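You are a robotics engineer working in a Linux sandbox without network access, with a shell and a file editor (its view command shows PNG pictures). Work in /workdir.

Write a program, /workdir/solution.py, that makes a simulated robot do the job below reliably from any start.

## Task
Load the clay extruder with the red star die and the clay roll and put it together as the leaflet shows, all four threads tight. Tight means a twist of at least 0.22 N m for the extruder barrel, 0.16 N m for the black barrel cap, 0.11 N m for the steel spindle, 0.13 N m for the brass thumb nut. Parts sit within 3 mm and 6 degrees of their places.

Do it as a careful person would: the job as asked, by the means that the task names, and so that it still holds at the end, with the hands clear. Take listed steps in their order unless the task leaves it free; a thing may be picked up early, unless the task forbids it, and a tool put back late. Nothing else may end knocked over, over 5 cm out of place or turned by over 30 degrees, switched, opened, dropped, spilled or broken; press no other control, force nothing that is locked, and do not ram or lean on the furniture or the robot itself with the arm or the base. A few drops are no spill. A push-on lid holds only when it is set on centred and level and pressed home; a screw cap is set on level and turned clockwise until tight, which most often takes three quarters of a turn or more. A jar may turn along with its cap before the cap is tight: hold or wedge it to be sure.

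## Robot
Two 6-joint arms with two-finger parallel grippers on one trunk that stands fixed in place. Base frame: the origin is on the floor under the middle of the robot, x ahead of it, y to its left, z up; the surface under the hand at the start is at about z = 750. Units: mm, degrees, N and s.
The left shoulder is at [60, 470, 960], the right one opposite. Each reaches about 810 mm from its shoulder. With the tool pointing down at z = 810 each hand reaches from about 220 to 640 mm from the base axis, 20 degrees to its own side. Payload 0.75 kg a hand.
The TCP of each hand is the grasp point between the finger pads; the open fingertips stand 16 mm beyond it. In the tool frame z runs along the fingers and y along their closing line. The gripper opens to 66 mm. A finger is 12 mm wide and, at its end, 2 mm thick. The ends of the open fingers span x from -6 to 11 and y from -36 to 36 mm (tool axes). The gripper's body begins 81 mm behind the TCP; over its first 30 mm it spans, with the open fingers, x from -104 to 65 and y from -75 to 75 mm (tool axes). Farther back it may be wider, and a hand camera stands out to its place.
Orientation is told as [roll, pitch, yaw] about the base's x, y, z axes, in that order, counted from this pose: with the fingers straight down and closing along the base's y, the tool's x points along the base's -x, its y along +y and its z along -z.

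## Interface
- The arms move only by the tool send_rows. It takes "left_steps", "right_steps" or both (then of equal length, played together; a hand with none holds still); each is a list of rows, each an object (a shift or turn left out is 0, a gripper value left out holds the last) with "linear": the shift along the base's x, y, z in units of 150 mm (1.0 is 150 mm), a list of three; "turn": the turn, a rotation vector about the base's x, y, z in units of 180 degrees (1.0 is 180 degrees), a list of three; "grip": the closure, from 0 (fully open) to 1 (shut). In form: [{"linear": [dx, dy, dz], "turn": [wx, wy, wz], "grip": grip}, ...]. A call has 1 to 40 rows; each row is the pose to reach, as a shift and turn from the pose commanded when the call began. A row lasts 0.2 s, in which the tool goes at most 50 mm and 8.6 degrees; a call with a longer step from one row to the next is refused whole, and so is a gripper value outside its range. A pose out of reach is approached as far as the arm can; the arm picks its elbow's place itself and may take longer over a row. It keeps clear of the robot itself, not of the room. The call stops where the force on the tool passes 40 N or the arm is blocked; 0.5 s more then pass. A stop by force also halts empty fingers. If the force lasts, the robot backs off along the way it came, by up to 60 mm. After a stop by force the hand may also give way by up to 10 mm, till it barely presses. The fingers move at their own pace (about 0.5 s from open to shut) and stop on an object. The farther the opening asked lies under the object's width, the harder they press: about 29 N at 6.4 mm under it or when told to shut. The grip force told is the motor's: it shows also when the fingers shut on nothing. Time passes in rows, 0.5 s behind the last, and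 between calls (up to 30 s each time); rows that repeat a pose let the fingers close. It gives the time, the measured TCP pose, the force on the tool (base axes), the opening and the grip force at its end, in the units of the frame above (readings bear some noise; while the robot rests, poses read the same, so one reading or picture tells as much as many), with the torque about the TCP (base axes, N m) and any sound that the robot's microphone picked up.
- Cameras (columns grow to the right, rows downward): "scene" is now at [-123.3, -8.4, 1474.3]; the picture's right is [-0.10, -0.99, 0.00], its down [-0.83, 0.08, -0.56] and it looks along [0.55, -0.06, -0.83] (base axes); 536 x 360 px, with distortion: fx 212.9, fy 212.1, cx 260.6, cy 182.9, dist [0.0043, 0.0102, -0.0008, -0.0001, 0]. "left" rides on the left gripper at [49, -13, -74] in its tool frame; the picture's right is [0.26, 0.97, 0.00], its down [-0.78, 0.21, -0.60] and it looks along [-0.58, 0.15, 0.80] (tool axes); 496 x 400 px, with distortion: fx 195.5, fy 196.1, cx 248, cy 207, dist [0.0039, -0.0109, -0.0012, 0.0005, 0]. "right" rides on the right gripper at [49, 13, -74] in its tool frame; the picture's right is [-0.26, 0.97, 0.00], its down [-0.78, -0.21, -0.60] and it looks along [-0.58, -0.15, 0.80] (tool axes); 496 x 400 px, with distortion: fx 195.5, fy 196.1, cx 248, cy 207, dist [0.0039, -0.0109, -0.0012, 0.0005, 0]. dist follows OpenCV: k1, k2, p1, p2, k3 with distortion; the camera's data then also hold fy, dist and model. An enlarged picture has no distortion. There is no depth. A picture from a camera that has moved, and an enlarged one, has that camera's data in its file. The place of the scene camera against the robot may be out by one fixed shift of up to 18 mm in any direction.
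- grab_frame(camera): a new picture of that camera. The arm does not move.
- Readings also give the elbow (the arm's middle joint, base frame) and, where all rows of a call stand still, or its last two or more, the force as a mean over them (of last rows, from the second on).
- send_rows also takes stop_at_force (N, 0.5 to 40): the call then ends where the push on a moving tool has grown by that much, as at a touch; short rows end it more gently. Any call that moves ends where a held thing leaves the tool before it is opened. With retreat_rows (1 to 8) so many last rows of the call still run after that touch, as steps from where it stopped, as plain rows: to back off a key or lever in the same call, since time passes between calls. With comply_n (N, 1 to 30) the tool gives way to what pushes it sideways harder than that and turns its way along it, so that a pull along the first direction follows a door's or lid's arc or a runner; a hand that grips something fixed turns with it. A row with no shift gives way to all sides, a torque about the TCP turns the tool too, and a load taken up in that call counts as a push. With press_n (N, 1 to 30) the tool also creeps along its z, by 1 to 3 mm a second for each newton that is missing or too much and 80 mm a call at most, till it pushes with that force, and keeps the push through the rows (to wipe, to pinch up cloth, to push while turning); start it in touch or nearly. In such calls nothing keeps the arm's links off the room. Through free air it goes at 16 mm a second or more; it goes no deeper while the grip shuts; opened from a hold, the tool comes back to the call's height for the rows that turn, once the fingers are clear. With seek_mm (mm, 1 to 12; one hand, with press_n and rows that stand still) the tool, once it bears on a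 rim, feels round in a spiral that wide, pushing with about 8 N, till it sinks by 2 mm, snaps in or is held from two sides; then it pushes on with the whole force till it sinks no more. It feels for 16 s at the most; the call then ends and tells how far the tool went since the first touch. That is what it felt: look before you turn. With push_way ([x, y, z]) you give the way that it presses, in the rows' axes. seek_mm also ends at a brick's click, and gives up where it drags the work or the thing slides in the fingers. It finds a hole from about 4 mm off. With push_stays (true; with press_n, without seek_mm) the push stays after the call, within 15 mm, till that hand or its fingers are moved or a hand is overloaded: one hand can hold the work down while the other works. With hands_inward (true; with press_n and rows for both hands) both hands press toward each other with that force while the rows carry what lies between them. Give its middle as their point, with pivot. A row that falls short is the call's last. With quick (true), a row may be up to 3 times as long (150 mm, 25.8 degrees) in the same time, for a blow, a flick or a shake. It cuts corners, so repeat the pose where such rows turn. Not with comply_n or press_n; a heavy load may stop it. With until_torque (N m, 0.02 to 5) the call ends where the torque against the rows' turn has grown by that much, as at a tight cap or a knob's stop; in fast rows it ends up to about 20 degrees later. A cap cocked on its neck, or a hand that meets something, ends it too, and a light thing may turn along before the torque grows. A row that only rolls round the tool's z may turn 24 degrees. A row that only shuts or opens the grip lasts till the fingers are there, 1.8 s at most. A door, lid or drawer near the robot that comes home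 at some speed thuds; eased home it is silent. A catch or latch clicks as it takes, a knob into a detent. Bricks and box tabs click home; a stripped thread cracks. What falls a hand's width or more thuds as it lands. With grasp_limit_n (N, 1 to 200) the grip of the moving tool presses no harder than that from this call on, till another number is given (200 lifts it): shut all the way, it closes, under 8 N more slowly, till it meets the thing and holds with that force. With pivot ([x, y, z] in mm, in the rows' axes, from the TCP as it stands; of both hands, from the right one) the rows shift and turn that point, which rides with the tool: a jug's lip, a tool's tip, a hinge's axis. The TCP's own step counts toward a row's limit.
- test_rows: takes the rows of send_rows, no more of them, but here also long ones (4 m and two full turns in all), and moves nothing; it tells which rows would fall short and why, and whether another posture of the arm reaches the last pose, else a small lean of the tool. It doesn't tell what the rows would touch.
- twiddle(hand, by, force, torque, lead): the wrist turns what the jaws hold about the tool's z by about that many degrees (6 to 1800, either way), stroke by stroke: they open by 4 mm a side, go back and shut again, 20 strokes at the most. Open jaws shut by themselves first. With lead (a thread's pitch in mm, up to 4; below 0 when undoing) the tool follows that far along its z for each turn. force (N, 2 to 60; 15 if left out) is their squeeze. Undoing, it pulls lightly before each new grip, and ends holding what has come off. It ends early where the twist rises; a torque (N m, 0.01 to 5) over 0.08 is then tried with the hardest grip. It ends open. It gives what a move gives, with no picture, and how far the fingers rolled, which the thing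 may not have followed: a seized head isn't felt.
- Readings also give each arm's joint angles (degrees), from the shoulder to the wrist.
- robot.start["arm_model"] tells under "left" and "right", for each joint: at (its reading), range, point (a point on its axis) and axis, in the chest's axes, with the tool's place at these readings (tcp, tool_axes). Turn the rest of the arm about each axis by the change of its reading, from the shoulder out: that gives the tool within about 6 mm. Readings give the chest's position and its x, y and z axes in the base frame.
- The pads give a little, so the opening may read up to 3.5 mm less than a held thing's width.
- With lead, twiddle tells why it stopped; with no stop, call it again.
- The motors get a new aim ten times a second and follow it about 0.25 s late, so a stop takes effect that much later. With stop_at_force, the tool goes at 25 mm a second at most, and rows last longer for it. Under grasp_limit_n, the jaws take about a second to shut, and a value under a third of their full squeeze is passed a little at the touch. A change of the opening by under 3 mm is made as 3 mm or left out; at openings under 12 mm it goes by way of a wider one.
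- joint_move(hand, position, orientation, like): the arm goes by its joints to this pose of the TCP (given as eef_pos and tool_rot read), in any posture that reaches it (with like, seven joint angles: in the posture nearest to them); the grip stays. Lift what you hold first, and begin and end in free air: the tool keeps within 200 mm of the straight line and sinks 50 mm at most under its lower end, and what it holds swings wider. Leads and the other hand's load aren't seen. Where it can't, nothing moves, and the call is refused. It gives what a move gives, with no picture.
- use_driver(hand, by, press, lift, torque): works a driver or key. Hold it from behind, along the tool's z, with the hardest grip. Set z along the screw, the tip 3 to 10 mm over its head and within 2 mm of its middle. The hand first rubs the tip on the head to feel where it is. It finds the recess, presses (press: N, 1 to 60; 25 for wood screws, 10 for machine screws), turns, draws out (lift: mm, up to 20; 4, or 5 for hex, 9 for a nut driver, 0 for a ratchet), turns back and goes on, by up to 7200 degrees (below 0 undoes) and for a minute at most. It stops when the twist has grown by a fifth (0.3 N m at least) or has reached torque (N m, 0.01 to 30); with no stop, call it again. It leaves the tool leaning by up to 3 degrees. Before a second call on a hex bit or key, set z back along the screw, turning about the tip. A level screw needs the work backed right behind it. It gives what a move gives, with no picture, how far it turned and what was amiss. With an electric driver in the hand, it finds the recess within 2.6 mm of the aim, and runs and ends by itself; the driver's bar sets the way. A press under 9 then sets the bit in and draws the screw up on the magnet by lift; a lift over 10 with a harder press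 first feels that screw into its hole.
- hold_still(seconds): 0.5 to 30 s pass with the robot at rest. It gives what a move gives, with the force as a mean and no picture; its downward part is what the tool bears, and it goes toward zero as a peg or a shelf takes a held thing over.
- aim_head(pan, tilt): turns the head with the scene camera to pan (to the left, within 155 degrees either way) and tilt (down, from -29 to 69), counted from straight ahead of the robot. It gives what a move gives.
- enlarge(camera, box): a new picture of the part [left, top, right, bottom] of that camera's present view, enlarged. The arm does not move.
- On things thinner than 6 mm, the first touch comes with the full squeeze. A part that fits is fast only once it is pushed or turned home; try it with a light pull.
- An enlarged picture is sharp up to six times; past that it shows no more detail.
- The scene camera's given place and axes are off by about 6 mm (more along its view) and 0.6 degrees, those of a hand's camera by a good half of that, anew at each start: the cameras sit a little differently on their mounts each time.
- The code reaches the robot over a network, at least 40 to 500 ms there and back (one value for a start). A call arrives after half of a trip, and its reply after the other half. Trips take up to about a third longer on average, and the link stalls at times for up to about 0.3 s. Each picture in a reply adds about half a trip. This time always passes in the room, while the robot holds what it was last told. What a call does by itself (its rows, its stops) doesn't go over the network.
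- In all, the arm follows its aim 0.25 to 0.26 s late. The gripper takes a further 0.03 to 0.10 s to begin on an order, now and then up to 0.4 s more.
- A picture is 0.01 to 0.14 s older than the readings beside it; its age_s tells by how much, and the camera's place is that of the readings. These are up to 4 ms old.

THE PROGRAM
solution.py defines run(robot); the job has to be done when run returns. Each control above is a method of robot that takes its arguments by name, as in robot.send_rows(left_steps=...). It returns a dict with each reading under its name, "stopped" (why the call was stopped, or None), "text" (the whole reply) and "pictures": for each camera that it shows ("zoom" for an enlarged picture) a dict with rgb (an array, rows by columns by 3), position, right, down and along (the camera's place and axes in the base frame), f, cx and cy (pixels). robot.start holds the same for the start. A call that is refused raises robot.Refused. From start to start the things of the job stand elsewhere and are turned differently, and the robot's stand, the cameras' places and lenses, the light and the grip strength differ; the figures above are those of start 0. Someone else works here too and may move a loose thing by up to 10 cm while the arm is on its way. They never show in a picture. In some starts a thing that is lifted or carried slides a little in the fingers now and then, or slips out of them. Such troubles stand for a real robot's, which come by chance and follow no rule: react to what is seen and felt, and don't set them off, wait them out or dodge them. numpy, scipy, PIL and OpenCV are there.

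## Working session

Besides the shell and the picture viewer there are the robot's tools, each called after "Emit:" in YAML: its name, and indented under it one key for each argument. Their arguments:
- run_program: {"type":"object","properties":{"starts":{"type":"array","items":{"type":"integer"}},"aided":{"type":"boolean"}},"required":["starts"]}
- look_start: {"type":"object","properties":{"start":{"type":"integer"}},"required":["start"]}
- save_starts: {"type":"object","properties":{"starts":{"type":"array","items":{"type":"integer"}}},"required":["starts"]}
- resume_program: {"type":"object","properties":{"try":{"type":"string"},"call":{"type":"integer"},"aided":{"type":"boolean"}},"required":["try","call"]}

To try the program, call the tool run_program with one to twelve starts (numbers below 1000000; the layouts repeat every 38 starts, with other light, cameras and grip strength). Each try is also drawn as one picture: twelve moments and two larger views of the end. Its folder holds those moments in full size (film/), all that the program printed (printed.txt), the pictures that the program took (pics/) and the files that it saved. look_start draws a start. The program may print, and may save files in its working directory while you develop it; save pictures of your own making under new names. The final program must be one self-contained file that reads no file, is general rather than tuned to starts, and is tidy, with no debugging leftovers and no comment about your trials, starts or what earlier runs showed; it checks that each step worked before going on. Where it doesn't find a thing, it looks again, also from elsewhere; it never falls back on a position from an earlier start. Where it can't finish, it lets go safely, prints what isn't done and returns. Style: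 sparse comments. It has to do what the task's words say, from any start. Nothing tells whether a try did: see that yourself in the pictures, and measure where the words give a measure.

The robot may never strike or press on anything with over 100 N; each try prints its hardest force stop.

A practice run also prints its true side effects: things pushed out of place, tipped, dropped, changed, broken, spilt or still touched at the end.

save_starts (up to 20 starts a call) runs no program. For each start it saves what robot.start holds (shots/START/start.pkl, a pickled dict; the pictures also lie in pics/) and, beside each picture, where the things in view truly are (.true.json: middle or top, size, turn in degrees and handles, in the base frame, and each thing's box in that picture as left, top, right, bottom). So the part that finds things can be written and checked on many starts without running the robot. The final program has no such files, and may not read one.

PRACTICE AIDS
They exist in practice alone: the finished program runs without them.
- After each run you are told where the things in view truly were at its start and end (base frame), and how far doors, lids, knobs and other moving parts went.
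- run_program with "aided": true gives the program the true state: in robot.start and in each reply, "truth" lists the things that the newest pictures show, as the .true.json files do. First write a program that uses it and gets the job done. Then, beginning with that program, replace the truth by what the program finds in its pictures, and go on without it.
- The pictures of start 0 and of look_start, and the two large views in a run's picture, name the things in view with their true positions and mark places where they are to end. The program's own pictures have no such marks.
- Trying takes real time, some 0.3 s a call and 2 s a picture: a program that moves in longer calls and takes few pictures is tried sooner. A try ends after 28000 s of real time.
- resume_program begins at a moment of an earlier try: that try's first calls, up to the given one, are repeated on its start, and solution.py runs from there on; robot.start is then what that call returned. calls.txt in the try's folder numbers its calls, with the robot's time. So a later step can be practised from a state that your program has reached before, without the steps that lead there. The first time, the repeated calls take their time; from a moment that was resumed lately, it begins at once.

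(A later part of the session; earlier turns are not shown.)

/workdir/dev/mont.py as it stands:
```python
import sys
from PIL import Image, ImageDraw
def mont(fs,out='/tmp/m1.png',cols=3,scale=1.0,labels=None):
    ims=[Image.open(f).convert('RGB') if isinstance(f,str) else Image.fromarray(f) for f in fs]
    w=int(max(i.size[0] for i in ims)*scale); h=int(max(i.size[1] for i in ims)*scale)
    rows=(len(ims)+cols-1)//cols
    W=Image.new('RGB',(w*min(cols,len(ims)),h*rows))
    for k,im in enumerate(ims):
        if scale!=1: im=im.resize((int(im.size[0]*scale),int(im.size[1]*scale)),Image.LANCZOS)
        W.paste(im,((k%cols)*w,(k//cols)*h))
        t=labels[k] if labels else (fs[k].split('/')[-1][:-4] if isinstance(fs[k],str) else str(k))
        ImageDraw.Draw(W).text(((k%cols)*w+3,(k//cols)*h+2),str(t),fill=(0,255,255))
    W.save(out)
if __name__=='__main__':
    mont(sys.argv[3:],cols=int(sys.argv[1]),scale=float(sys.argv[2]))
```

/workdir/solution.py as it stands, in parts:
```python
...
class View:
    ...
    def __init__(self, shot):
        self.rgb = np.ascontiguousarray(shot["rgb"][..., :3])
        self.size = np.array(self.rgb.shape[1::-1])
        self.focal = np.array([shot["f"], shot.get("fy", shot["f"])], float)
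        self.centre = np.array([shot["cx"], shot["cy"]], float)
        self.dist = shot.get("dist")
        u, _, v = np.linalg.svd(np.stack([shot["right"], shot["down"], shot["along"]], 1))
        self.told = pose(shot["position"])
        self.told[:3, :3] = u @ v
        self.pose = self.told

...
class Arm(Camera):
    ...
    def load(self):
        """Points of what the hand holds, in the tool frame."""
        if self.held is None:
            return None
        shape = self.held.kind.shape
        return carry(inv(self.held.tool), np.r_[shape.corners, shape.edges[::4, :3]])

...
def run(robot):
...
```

Emit:
run_program:
  starts: [426,427,428,429,444,446,447,448,449,450,451,453]

```text
start 426: the program ran to its end; ended at 1387 s after 843 calls; force stops 0; side effects: none; picture: runs/079_start426/film.png
truly, at the start (base frame, mm): extruder stand middle [550.0, 80.0, 797.0], turned -90.0 degrees; red star die middle [482.0, 272.0, 769.0], turned 27.0 degrees; red clay roll middle [473.0, 375.0, 788.0], turned -66.0 degrees; brass piston middle [553.0, 249.0, 772.0], turned -123.0 degrees; orange handle bar middle [475.0, -254.0, 766.0], turned -146.0 degrees; white catch slide middle [456.0, -133.0, 768.0], turned -78.0 degrees; extruder barrel middle [552.0, 416.0, 783.0], turned 71.0 degrees; black barrel cap middle [317.0, -186.0, 777.0], turned 119.0 degrees; steel spindle middle [556.0, -48.0, 775.0], turned 46.0 degrees; brass thumb nut middle [320.0, -94.0, 762.0], turned -53.0 degrees; blue round die middle [395.0, 240.0, 769.0], turned -90.0 degrees; yellow square die middle [395.0, 390.0, 769.0], turned -90.0 degrees; extruder ware board middle [490.0, 80.0, 763.0], turned -90.0 degrees
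truly, at the end (base frame, mm): extruder stand middle [551.0, 80.0, 797.0], turned -90.0 degrees; red star die middle [552.0, 79.0, 835.0], turned 22.0 degrees; red clay roll middle [552.0, 80.0, 872.0], turned 38.0 degrees; brass piston middle [551.0, 80.0, 912.0], turned -53.0 degrees; orange handle bar middle [552.0, 80.0, 979.0], turned -43.0 degrees; white catch slide middle [537.0, 78.0, 780.0], turned 90.0 degrees; extruder barrel middle [551.0, 80.0, 868.0], turned 105.0 degrees; black barrel cap middle [551.0, 80.0, 923.0], turned 166.0 degrees; steel spindle middle [551.0, 80.0, 960.0], turned -128.0 degrees; brass thumb nut middle [551.0, 80.0, 991.0], turned 71.0 degrees; yellow square die middle [396.0, 390.0, 769.0], turned -90.0 degrees; blue round die middle [396.0, 240.0, 769.0], turned -90.0 degrees
Setback: the left arm: stopped in row 8 (left hand): the held thing left the tool; the commanded pose is now the measured one.
The extruder is loaded and put together.

start 427: the program ran to its end; ended at 1634 s after 903 calls; force stops 0; side effects: none; picture: runs/079_start427/film.png
truly, at the start (base frame, mm): extruder stand middle [550.0, 80.0, 797.0], turned -90.0 degrees; red star die middle [463.0, 338.0, 769.0], turned 107.0 degrees; red clay roll middle [588.0, -58.0, 788.0], turned -47.0 degrees; brass piston middle [360.0, 329.0, 772.0], turned -102.0 degrees; orange handle bar middle [614.0, -276.0, 766.0], turned 54.0 degrees; white catch slide middle [376.0, 4.0, 768.0], turned 115.0 degrees; extruder barrel middle [479.0, 422.0, 783.0], turned -34.0 degrees; black barrel cap middle [338.0, -198.0, 780.0], turned -152.0 degrees; steel spindle middle [526.0, -151.0, 775.0], turned -37.0 degrees; brass thumb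 nut middle [468.0, -208.0, 766.0], turned 7.0 degrees; blue round die middle [395.0, 240.0, 769.0], turned -90.0 degrees; extruder ware board middle [490.0, 80.0, 763.0], turned -90.0 degrees; yellow square die middle [395.0, 390.0, 769.0], turned -90.0 degrees
truly, at the end (base frame, mm): extruder stand middle [549.0, 82.0, 797.0], turned -90.0 degrees; red star die middle [549.0, 82.0, 835.0], turned 86.0 degrees; orange handle bar middle [549.0, 82.0, 979.0], turned 109.0 degrees; white catch slide middle [534.0, 80.0, 780.0], turned 90.0 degrees; extruder barrel middle [549.0, 82.0, 868.0], turned 102.0 degrees; black barrel cap middle [549.0, 82.0, 923.0], turned -54.0 degrees; steel spindle middle [549.0, 82.0, 960.0], turned 107.0 degrees; brass thumb nut middle [549.0, 82.0, 991.0], turned 78.0 degrees; yellow square die middle [395.0, 390.0, 769.0], turned -90.0 degrees; blue round die middle [395.0, 240.0, 769.0], turned -90.0 degrees
Setback: that is the thumb nut, not the piston.
Setback: the right arm: stopped in row 8 (right hand): the held thing left the tool; the commanded pose is now the measured one.
The extruder is loaded and put together.

start 428: the program ran to its end; ended at 1674 s after 895 calls; force stops 0; side effects: none; picture: runs/079_start428/film.png
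truly, at the start (base frame, mm): extruder stand middle [500.0, -70.0, 797.0], turned -90.0 degrees; red star die middle [379.0, 36.0, 769.0], turned 168.0 degrees; red clay roll middle [428.0, 249.0, 788.0], turned -68.0 degrees; brass piston middle [267.0, 82.0, 767.0], turned -166.0 degrees; orange handle bar middle [302.0, -341.0, 766.0], turned 43.0 degrees; white catch slide middle [367.0, -60.0, 768.0], turned 160.0 degrees; extruder barrel middle [534.0, 201.0, 783.0], turned 169.0 degrees; black barrel cap middle [447.0, -388.0, 780.0], turned 62.0 degrees; steel spindle middle [497.0, -199.0, 775.0], turned -101.0 degrees; brass thumb nut middle [369.0, -171.0, 766.0], turned -88.0 degrees; blue round die middle [345.0, 90.0, 769.0], turned -90.0 degrees; yellow square die middle [345.0, 240.0, 769.0], turned -90.0 degrees; extruder ware board middle [440.0, -70.0, 763.0], turned -90.0 degrees
truly, at the end (base frame, mm): extruder stand middle [499.0, -70.0, 797.0], turned -90.0 degrees; red star die middle [498.0, -70.0, 835.0], turned 151.0 degrees; red clay roll middle [499.0, -70.0, 872.0], turned 28.0 degrees; orange handle bar middle [499.0, -70.0, 979.0], turned -134.0 degrees; white catch slide middle [484.0, -69.0, 780.0], turned 90.0 degrees; extruder barrel middle [499.0, -70.0, 868.0], turned 157.0 degrees; black barrel cap middle [499.0, -70.0, 923.0], turned 87.0 degrees; steel spindle middle [499.0, -70.0, 960.0], turned 44.0 degrees; brass thumb nut middle [499.0, -70.0, 991.0], turned 149.0 degrees; yellow square die middle [345.0, 240.0, 769.0], turned -90.0 degrees
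Setback: the spindle cannot be put in place as it is held.
Setback: the fingers missed the handle bar.
The extruder is loaded and put together.

start 429: the program ran to its end; ended at 1311 s after 799 calls; force stops 0; side effects: none; picture: runs/079_start429/film.png
truly, at the start (base frame, mm): extruder stand middle [442.0, -337.0, 797.0], turned -169.0 degrees; red star die middle [458.0, 114.0, 769.0], turned 125.0 degrees; red clay roll middle [274.0, -90.0, 788.0], turned 94.0 degrees; brass piston middle [405.0, 185.0, 772.0], turned -35.0 degrees; orange handle bar middle [312.0, -177.0, 766.0], turned -77.0 degrees; white catch slide middle [344.0, 45.0, 768.0], turned -152.0 degrees; extruder barrel middle [545.0, 257.0, 783.0], turned 90.0 degrees; black barrel cap middle [485.0, -217.0, 780.0], turned -106.0 degrees; steel spindle middle [375.0, -151.0, 775.0], turned 139.0 degrees; brass thumb nut middle [376.0, -222.0, 766.0], turned -6.0 degrees; extruder ware board middle [428.0, -21.0, 763.0], turned -89.0 degrees; blue round die middle [331.0, 138.0, 769.0], turned -89.0 degrees; yellow square die middle [330.0, 288.0, 769.0], turned -89.0 degrees; extruder leaflet middle [727.0, 17.0, 883.0], turned -95.0 degrees
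truly, at the end (base frame, mm): extruder stand middle [441.0, -337.0, 797.0], turned -169.0 degrees; red star die middle [441.0, -337.0, 835.0], turned -43.0 degrees; red clay roll middle [442.0, -337.0, 872.0], turned 57.0 degrees; brass piston middle [441.0, -337.0, 912.0], turned -93.0 degrees; orange handle bar middle [441.0, -337.0, 979.0], turned -144.0 degrees; white catch slide middle [438.0, -322.0, 780.0], turned 11.0 degrees; extruder barrel middle [441.0, -337.0, 868.0], turned -153.0 degrees; black barrel cap middle [441.0, -337.0, 923.0], turned -122.0 degrees; steel spindle middle [441.0, -337.0, 960.0], turned -145.0 degrees; brass thumb nut middle [441.0, -337.0, 991.0], turned -32.0 degrees; yellow square die middle [330.0, 288.0, 769.0], turned -89.0 degrees; blue round die middle [331.0, 138.0, 769.0], turned -89.0 degrees
The extruder is loaded and put together.

start 444: the program ran to its end; ended at 1203 s after 756 calls; force stops 0; side effects: none; picture: runs/079_start444/film.png
truly, at the start (base frame, mm): extruder stand middle [500.0, 30.0, 797.0], turned -90.0 degrees; red star die middle [452.0, 147.0, 769.0], turned 158.0 degrees; red clay roll middle [477.0, 331.0, 788.0], turned 173.0 degrees; brass piston middle [281.0, 151.0, 772.0], turned -81.0 degrees; orange handle bar middle [378.0, -217.0, 766.0], turned -155.0 degrees; white catch slide middle [351.0, 269.0, 768.0], turned -96.0 degrees; extruder barrel middle [459.0, 233.0, 783.0], turned 172.0 degrees; black barrel cap middle [502.0, -116.0, 780.0], turned 102.0 degrees; steel spindle middle [567.0, -326.0, 775.0], turned -170.0 degrees; brass thumb nut middle [263.0, -155.0, 756.0], turned 178.0 degrees; blue round die middle [345.0, 190.0, 769.0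], turned -90.0 degrees; yellow square die middle [345.0, 340.0, 769.0], turned -90.0 degrees; extruder ware board middle [440.0, 30.0, 763.0], turned -90.0 degrees; extruder leaflet middle [712.0, -24.0, 883.0], turned -89.0 degrees
truly, at the end (base frame, mm): extruder stand middle [501.0, 29.0, 797.0], turned -90.0 degrees; red star die middle [501.0, 29.0, 835.0], turned 155.0 degrees; red clay roll middle [502.0, 29.0, 872.0], turned 21.0 degrees; orange handle bar middle [501.0, 29.0, 979.0], turned -154.0 degrees; white catch slide middle [486.0, 29.0, 780.0], turned 89.0 degrees; extruder barrel middle [501.0, 29.0, 868.0], turned 147.0 degrees; black barrel cap middle [501.0, 29.0, 923.0], turned 49.0 degrees; steel spindle middle [501.0, 29.0, 960.0], turned -158.0 degrees; brass thumb nut middle [501.0, 29.0, 991.0], turned 37.0 degrees; yellow square die middle [346.0, 340.0, 769.0], turned -90.0 degrees; blue round die middle [346.0, 190.0, 769.0], turned -90.0 degrees
The extruder is loaded and put together.

start 446: the program ran to its end; ended at 1453 s after 773 calls; force stops 0; side effects: none; picture: runs/079_start446/film.png
truly, at the start (base frame, mm): extruder stand middle [550.0, -20.0, 797.0], turned -90.0 degrees; red star die middle [616.0, 159.0, 769.0], turned -50.0 degrees; red clay roll middle [374.0, 84.0, 788.0], turned 84.0 degrees; brass piston middle [415.0, 229.0, 772.0], turned -5.0 degrees; orange handle bar middle [496.0, -317.0, 766.0], turned 146.0 degrees; white catch slide middle [354.0, -52.0, 768.0], turned 44.0 degrees; extruder barrel middle [546.0, 134.0, 783.0], turned -11.0 degrees; black barrel cap middle [667.0, -349.0, 776.0], turned -110.0 degrees; steel spindle middle [345.0, -257.0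, 775.0], turned 16.0 degrees; brass thumb nut middle [595.0, -344.0, 766.0], turned 179.0 degrees; blue round die middle [395.0, 140.0, 769.0], turned -90.0 degrees; yellow square die middle [395.0, 290.0, 769.0], turned -90.0 degrees; extruder ware board middle [490.0, -20.0, 763.0], turned -90.0 degrees
truly, at the end (base frame, mm): extruder stand middle [556.0, -17.0, 797.0], turned -90.0 degrees; red star die middle [556.0, -17.0, 835.0], turned -23.0 degrees; red clay roll middle [556.0, -16.0, 872.0], turned 21.0 degrees; brass piston middle [556.0, -17.0, 912.0], turned -139.0 degrees; orange handle bar middle [556.0, -17.0, 979.0], turned -149.0 degrees; white catch slide middle [540.0, -17.0, 780.0], turned -88.0 degrees; extruder barrel middle [556.0, -17.0, 868.0], turned 143.0 degrees; black barrel cap middle [556.0, -17.0, 923.0], turned -85.0 degrees; steel spindle middle [556.0, -17.0, 960.0], turned -151.0 degrees; brass thumb nut middle [556.0, -17.0, 991.0], turned 125.0 degrees; yellow square die middle [396.0, 291.0, 769.0], turned -90.0 degrees; blue round die middle [396.0, 141.0, 769.0], turned -90.0 degrees
The extruder is loaded and put together.

start 447: the program ran to its end; ended at 1393 s after 726 calls; force stops 0; side effects: none; picture: runs/079_start447/film.png
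truly, at the start (base frame, mm): extruder stand middle [500.0, 80.0, 797.0], turned -90.0 degrees; red star die middle [429.0, 343.0, 769.0], turned 73.0 degrees; red clay roll middle [540.0, 362.0, 788.0], turned -11.0 degrees; brass piston middle [462.0, 423.0, 772.0], turned -2.0 degrees; orange handle bar middle [300.0, -116.0, 766.0], turned 50.0 degrees; white catch slide middle [366.0, 21.0, 768.0], turned 18.0 degrees; extruder barrel middle [499.0, 240.0, 783.0], turned 94.0 degrees; black barrel cap middle [625.0, -219.0, 770.0], turned -39.0 degrees; steel spindle middle [429.0, -76.0, 775.0], turned 68.0 degrees; brass thumb nut middle [355.0, 172.0, 766.0], turned 170.0 degrees; yellow square die middle [345.0, 390.0, 769.0], turned -90.0 degrees; blue round die middle [345.0, 240.0, 769.0], turned -90.0 degrees; extruder ware board middle [440.0, 80.0, 763.0], turned -90.0 degrees; extruder leaflet middle [737.0, 126.0, 883.0], turned -96.0 degrees
truly, at the end (base frame, mm): extruder stand middle [500.0, 81.0, 797.0], turned -91.0 degrees; red star die middle [500.0, 81.0, 835.0], turned -179.0 degrees; red clay roll middle [500.0, 82.0, 872.0], turned -35.0 degrees; brass piston middle [500.0, 82.0, 912.0], turned 160.0 degrees; orange handle bar middle [500.0, 81.0, 979.0], turned 99.0 degrees; white catch slide middle [485.0, 80.0, 780.0], turned 89.0 degrees; extruder barrel middle [500.0, 81.0, 868.0], turned 148.0 degrees; black barrel cap middle [500.0, 81.0, 923.0], turned -81.0 degrees; steel spindle middle [500.0, 81.0, 960.0], turned -171.0 degrees; brass thumb nut middle [500.0, 81.0, 991.0], turned -75.0 degrees; yellow square die middle [345.0, 390.0, 769.0], turned -90.0 degrees; blue round die middle [345.0, 240.0, 769.0], turned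 -90.0 degrees
The extruder is loaded and put together.

start 448: the program ran to its end; ended at 1315 s after 855 calls; force stops 0; side effects: none; picture: runs/079_start448/film.png
truly, at the start (base frame, mm): extruder stand middle [500.0, -70.0, 797.0], turned -90.0 degrees; red star die middle [286.0, -83.0, 769.0], turned -69.0 degrees; red clay roll middle [466.0, 263.0, 788.0], turned -57.0 degrees; brass piston middle [408.0, 42.0, 772.0], turned -86.0 degrees; orange handle bar middle [304.0, -335.0, 766.0], turned -108.0 degrees; white catch slide middle [339.0, -205.0, 768.0], turned -39.0 degrees; extruder barrel middle [471.0, 168.0, 783.0], turned -11.0 degrees; black barrel cap middle [481.0, -405.0, 780.0], turned 77.0 degrees; steel spindle middle [448.0, -283.0, 775.0], turned -26.0 degrees; brass thumb nut middle [514.0, -197.0, 766.0], turned -19.0 degrees; blue round die middle [345.0, 90.0, 769.0], turned -90.0 degrees; yellow square die middle [345.0, 240.0, 769.0], turned -90.0 degrees; extruder ware board middle [440.0, -70.0, 763.0], turned -90.0 degrees; extruder leaflet middle [716.0, -58.0, 883.0], turned -87.0 degrees
truly, at the end (base frame, mm): extruder stand middle [501.0, -69.0, 797.0], turned -91.0 degrees; red star die middle [501.0, -69.0, 835.0], turned -88.0 degrees; red clay roll middle [500.0, -68.0, 872.0], turned -117.0 degrees; brass piston middle [500.0, -69.0, 912.0], turned -105.0 degrees; orange handle bar middle [501.0, -69.0, 979.0], turned 54.0 degrees; white catch slide middle [486.0, -67.0, 780.0], turned 89.0 degrees; extruder barrel middle [501.0, -69.0, 868.0], turned 107.0 degrees; black barrel cap middle [501.0, -69.0, 923.0], turned 103.0 degrees; steel spindle middle [501.0, -69.0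, 960.0], turned -129.0 degrees; brass thumb nut middle [501.0, -69.0, 991.0], turned -104.0 degrees; yellow square die middle [345.0, 240.0, 769.0], turned -90.0 degrees
Setback: the left arm: stopped in row 6 (left hand): the held thing left the tool; the commanded pose is now the measured one.
Setback: the slide catches on its way in.
The extruder is loaded and put together.

start 449: the program ran to its end; ended at 1382 s after 837 calls; force stops 0; side effects: none; picture: runs/079_start449/film.png
truly, at the start (base frame, mm): extruder stand middle [550.0, 30.0, 797.0], turned -90.0 degrees; red star die middle [480.0, 240.0, 769.0], turned -11.0 degrees; red clay roll middle [530.0, 269.0, 788.0], turned 0.0 degrees; brass piston middle [341.0, 303.0, 772.0], turned -108.0 degrees; orange handle bar middle [462.0, -172.0, 766.0], turned -175.0 degrees; white catch slide middle [357.0, 8.0, 768.0], turned -79.0 degrees; extruder barrel middle [549.0, 353.0, 783.0], turned -100.0 degrees; black barrel cap middle [511.0, 172.0, 780.0], turned 126.0 degrees; steel spindle middle [462.0, -275.0, 775.0], turned -27.0 degrees; brass thumb nut middle [460.0, -117.0, 766.0], turned 65.0 degrees; blue round die middle [395.0, 190.0, 769.0], turned -90.0 degrees; yellow square die middle [395.0, 340.0, 769.0], turned -90.0 degrees; extruder ware board middle [490.0, 30.0, 763.0], turned -90.0 degrees
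truly, at the end (base frame, mm): extruder stand middle [552.0, 28.0, 797.0], turned -90.0 degrees; red star die middle [552.0, 28.0, 835.0], turned -144.0 degrees; red clay roll middle [553.0, 28.0, 872.0], turned 78.0 degrees; orange handle bar middle [552.0, 28.0, 979.0], turned -132.0 degrees; white catch slide middle [538.0, 28.0, 780.0], turned 90.0 degrees; extruder barrel middle [552.0, 28.0, 868.0], turned 93.0 degrees; black barrel cap middle [552.0, 28.0, 923.0], turned -165.0 degrees; steel spindle middle [552.0, 28.0, 960.0], turned -137.0 degrees; brass thumb nut middle [552.0, 28.0, 991.0], turned 84.0 degrees; yellow square die middle [396.0, 339.0, 769.0], turned -90.0 degrees; blue round die middle [396.0, 189.0, 769.0], turned -90.0 degrees
The extruder is loaded and put together.

start 450: the program ran to its end; ended at 1518 s after 807 calls; force stops 0; side effects: none; picture: runs/079_start450/film.png
truly, at the start (base frame, mm): extruder stand middle [500.0, 80.0, 797.0], turned -90.0 degrees; red star die middle [287.0, 217.0, 769.0], turned 30.0 degrees; red clay roll middle [568.0, 192.0, 788.0], turned -33.0 degrees; brass piston middle [449.0, 270.0, 772.0], turned 96.0 degrees; orange handle bar middle [374.0, -223.0, 766.0], turned 179.0 degrees; white catch slide middle [312.0, 109.0, 768.0], turned -86.0 degrees; extruder barrel middle [567.0, 382.0, 783.0], turned 145.0 degrees; black barrel cap middle [560.0, -221.0, 780.0], turned 66.0 degrees; steel spindle middle [432.0, -150.0, 775.0], turned 13.0 degrees; brass thumb nut middle [357.0, 172.0, 766.0], turned -146.0 degrees; blue round die middle [345.0, 240.0, 769.0], turned -90.0 degrees; extruder ware board middle [440.0, 80.0, 763.0], turned -90.0 degrees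; yellow square die middle [345.0, 390.0, 769.0], turned -90.0 degrees
truly, at the end (base frame, mm): extruder stand middle [501.0, 80.0, 797.0], turned -90.0 degrees; red clay roll middle [501.0, 80.0, 872.0], turned -46.0 degrees; brass piston middle [501.0, 80.0, 912.0], turned -73.0 degrees; orange handle bar middle [501.0, 80.0, 979.0], turned -15.0 degrees; white catch slide middle [486.0, 79.0, 780.0], turned -90.0 degrees; extruder barrel middle [501.0, 80.0, 868.0], turned 149.0 degrees; black barrel cap middle [501.0, 80.0, 923.0], turned 26.0 degrees; steel spindle middle [501.0, 80.0, 960.0], turned -110.0 degrees; brass thumb nut middle [501.0, 80.0, 991.0], turned 55.0 degrees; yellow square die middle [345.0, 390.0, 769.0], turned -90.0 degrees; blue round die middle [345.0, 240.0, 769.0], turned -90.0 degrees
The extruder is loaded and put together.

start 451: the program ran to its end; ended at 1491 s after 824 calls; force stops 0; side effects: none; picture: runs/079_start451/film.png
truly, at the start (base frame, mm): extruder stand middle [500.0, -20.0, 797.0], turned -90.0 degrees; red star die middle [537.0, 133.0, 769.0], turned 80.0 degrees; red clay roll middle [299.0, 134.0, 788.0], turned 0.0 degrees; brass piston middle [265.0, -36.0, 766.0], turned -147.0 degrees; orange handle bar middle [630.0, -284.0, 762.0], turned 22.0 degrees; white catch slide middle [345.0, -20.0, 768.0], turned 0.0 degrees; extruder barrel middle [375.0, -130.0, 783.0], turned -4.0 degrees; black barrel cap middle [440.0, -214.0, 780.0], turned -165.0 degrees; steel spindle middle [397.0, -279.0, 775.0], turned -16.0 degrees; brass thumb nut middle [487.0, -271.0, 766.0], turned 8.0 degrees; blue round die middle [345.0, 140.0, 769.0], turned -90.0 degrees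; extruder ware board middle [440.0, -20.0, 763.0], turned -90.0 degrees; yellow square die middle [345.0, 290.0, 769.0], turned -90.0 degrees
truly, at the end (base frame, mm): extruder stand middle [499.0, -20.0, 797.0], turned -90.0 degrees; red star die middle [498.0, -20.0, 835.0], turned 62.0 degrees; brass piston middle [498.0, -20.0, 912.0], turned 75.0 degrees; orange handle bar middle [499.0, -20.0, 979.0], turned 78.0 degrees; white catch slide middle [484.0, -22.0, 780.0], turned 89.0 degrees; extruder barrel middle [499.0, -20.0, 868.0], turned -124.0 degrees; black barrel cap middle [499.0, -20.0, 923.0], turned 90.0 degrees; steel spindle middle [499.0, -20.0, 960.0], turned -9.0 degrees; brass thumb nut middle [499.0, -20.0, 991.0], turned -83.0 degrees; yellow square die middle [345.0, 290.0, 769.0], turned -90.0 degrees; blue round die middle [345.0, 140.0, 769.0], turned -90.0 degrees
Setback: the right arm: stopped in row 5 (right hand): the held thing left the tool; the commanded pose is now the measured one.
Setback: the right arm: stopped (right hand): the held thing left the tool; the commanded pose is now the measured one.
The extruder is loaded and put together.

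start 453: the program ran to its end; ended at 1415 s after 815 calls; force stops 0; side effects: none; picture: runs/079_start453/film.png
truly, at the start (base frame, mm): extruder stand middle [550.0, 30.0, 797.0], turned -90.0 degrees; red star die middle [519.0, 386.0, 769.0], turned -176.0 degrees; red clay roll middle [556.0, -128.0, 788.0], turned -97.0 degrees; brass piston middle [447.0, 238.0, 772.0], turned -140.0 degrees; orange handle bar middle [306.0, -83.0, 756.0], turned -90.0 degrees; white catch slide middle [403.0, -25.0, 768.0], turned -166.0 degrees; extruder barrel middle [321.0, 314.0, 780.0], turned -117.0 degrees; black barrel cap middle [487.0, -114.0, 780.0], turned -117.0 degrees; steel spindle middle [424.0, -279.0, 775.0], turned 24.0 degrees; brass thumb nut middle [310.0, 44.0, 756.0], turned -131.0 degrees; blue round die middle [395.0, 190.0, 769.0], turned -90.0 degrees; extruder ware board middle [490.0, 30.0, 763.0], turned -90.0 degrees; yellow square die middle [395.0, 340.0, 769.0], turned -90.0 degrees
truly, at the end (base frame, mm): extruder stand middle [550.0, 30.0, 797.0], turned -92.0 degrees; red star die middle [549.0, 29.0, 835.0], turned -100.0 degrees; brass piston middle [550.0, 30.0, 912.0], turned 38.0 degrees; orange handle bar middle [550.0, 30.0, 979.0], turned -56.0 degrees; white catch slide middle [535.0, 29.0, 780.0], turned -92.0 degrees; extruder barrel middle [550.0, 30.0, 868.0], turned 129.0 degrees; black barrel cap middle [550.0, 30.0, 923.0], turned -180.0 degrees; steel spindle middle [550.0, 30.0, 960.0], turned -148.0 degrees; brass thumb nut middle [550.0, 30.0, 991.0], turned -22.0 degrees; yellow square die middle [396.0, 340.0, 769.0], turned -90.0 degrees; blue round die middle [396.0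, 190.0, 769.0], turned -90.0 degrees
The extruder is loaded and put together.
```

```bash
cd /workdir/dev; python3 - <<'E'
import cv2,glob,json,numpy as np,subprocess
ims=[]
for d in sorted(glob.glob('/workdir/runs/079_start*')):
    im=cv2.imread(sorted(glob.glob(d+'/film/11_*'))[0]); h,w=im.shape[:2]
    im=cv2.resize(im[int(.2*h):int(.75*h),int(.22*w):int(.8*w)],(400,255),interpolation=cv2.INTER_CUBIC)
    cv2.putText(im,d[-3:],(4,18),0,.6,(0,0,255),2); ims.append(im)
cv2.imwrite('/tmp/m2.png',np.vstack([np.hstack(ims[i:i+3]) for i in range(0,12,3)]))
out=[]
for f in sorted(glob.glob('/workdir/runs/079_start427/pics/*_zoom.json')):
    n=int(f.split('/')[-1][:3]); j=json.load(open(f))
    if 270<n<560 and j['position'][2]<1300: out.append(f.replace('.json','.png'))
subprocess.run(['python3','mont.py','6','0.4']+out[:18])
E
md5sum ../solution.py final_v19.py ../runs/079_start453/solution.py
```

```text
f6244cbdb2a8b79dc0b02242f36bb738  ../solution.py
f6244cbdb2a8b79dc0b02242f36bb738  final_v19.py
f6244cbdb2a8b79dc0b02242f36bb738  ../runs/079_start453/solution.py
```

View /tmp/m2.png

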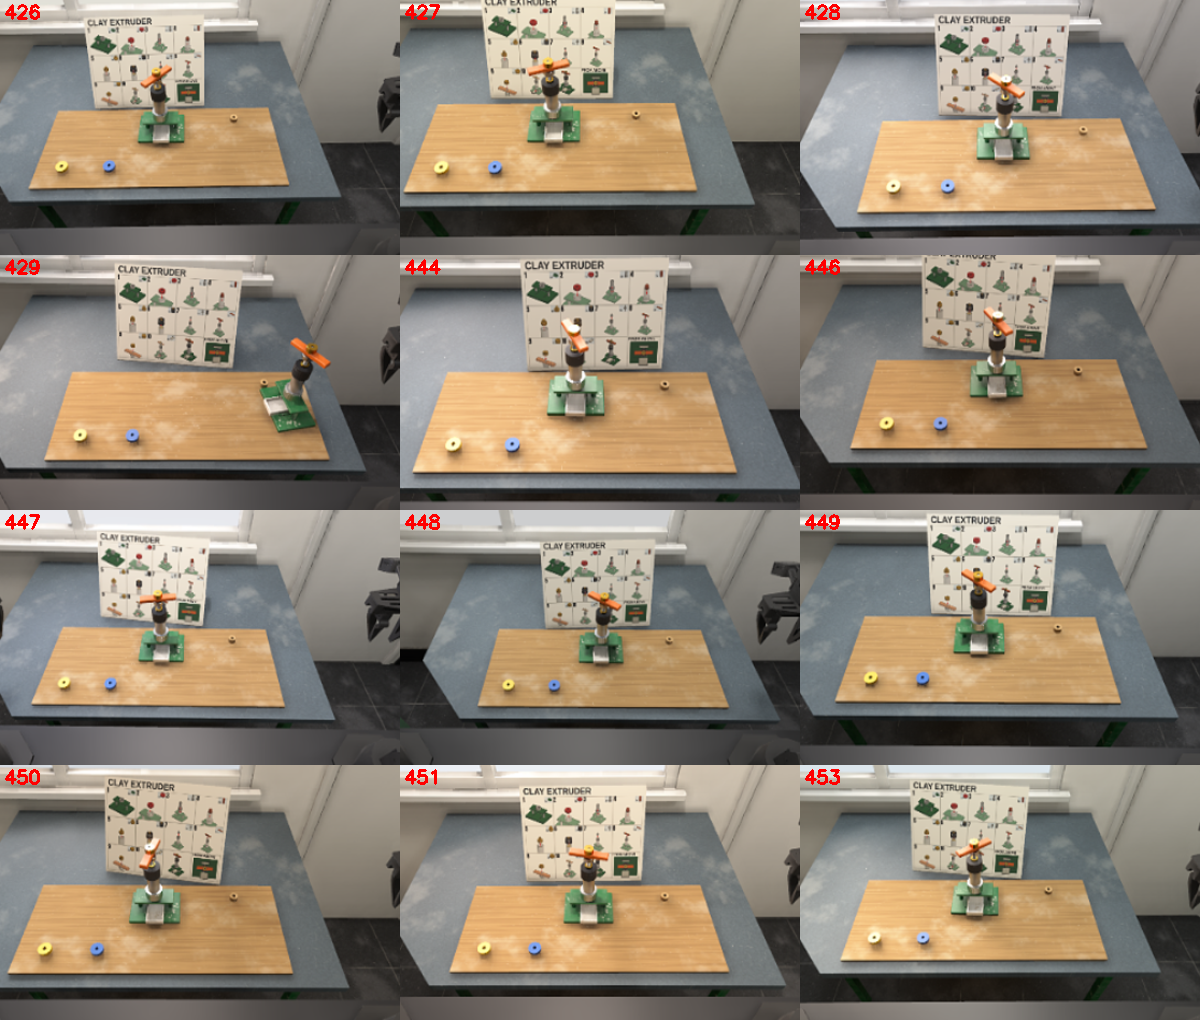

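View /tmp/m1.png

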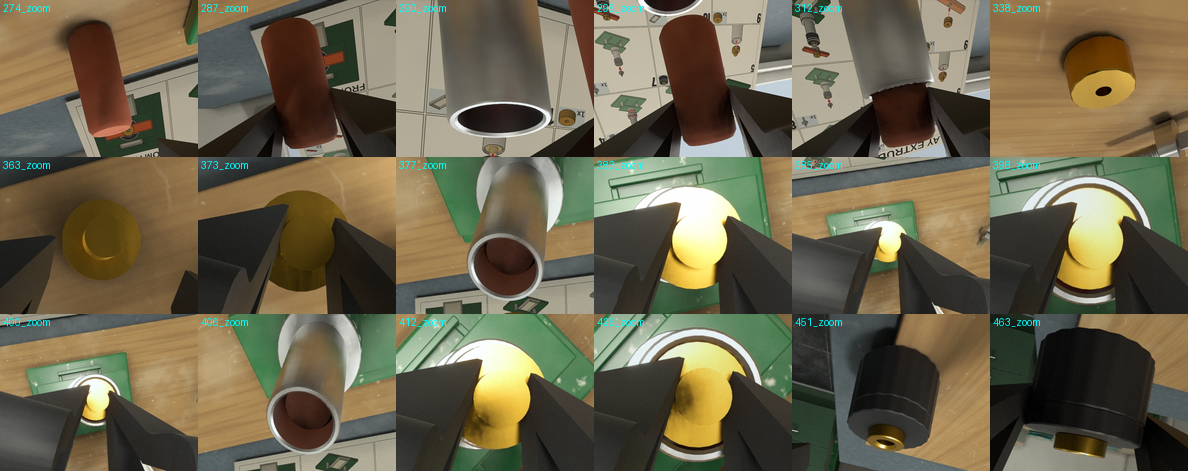

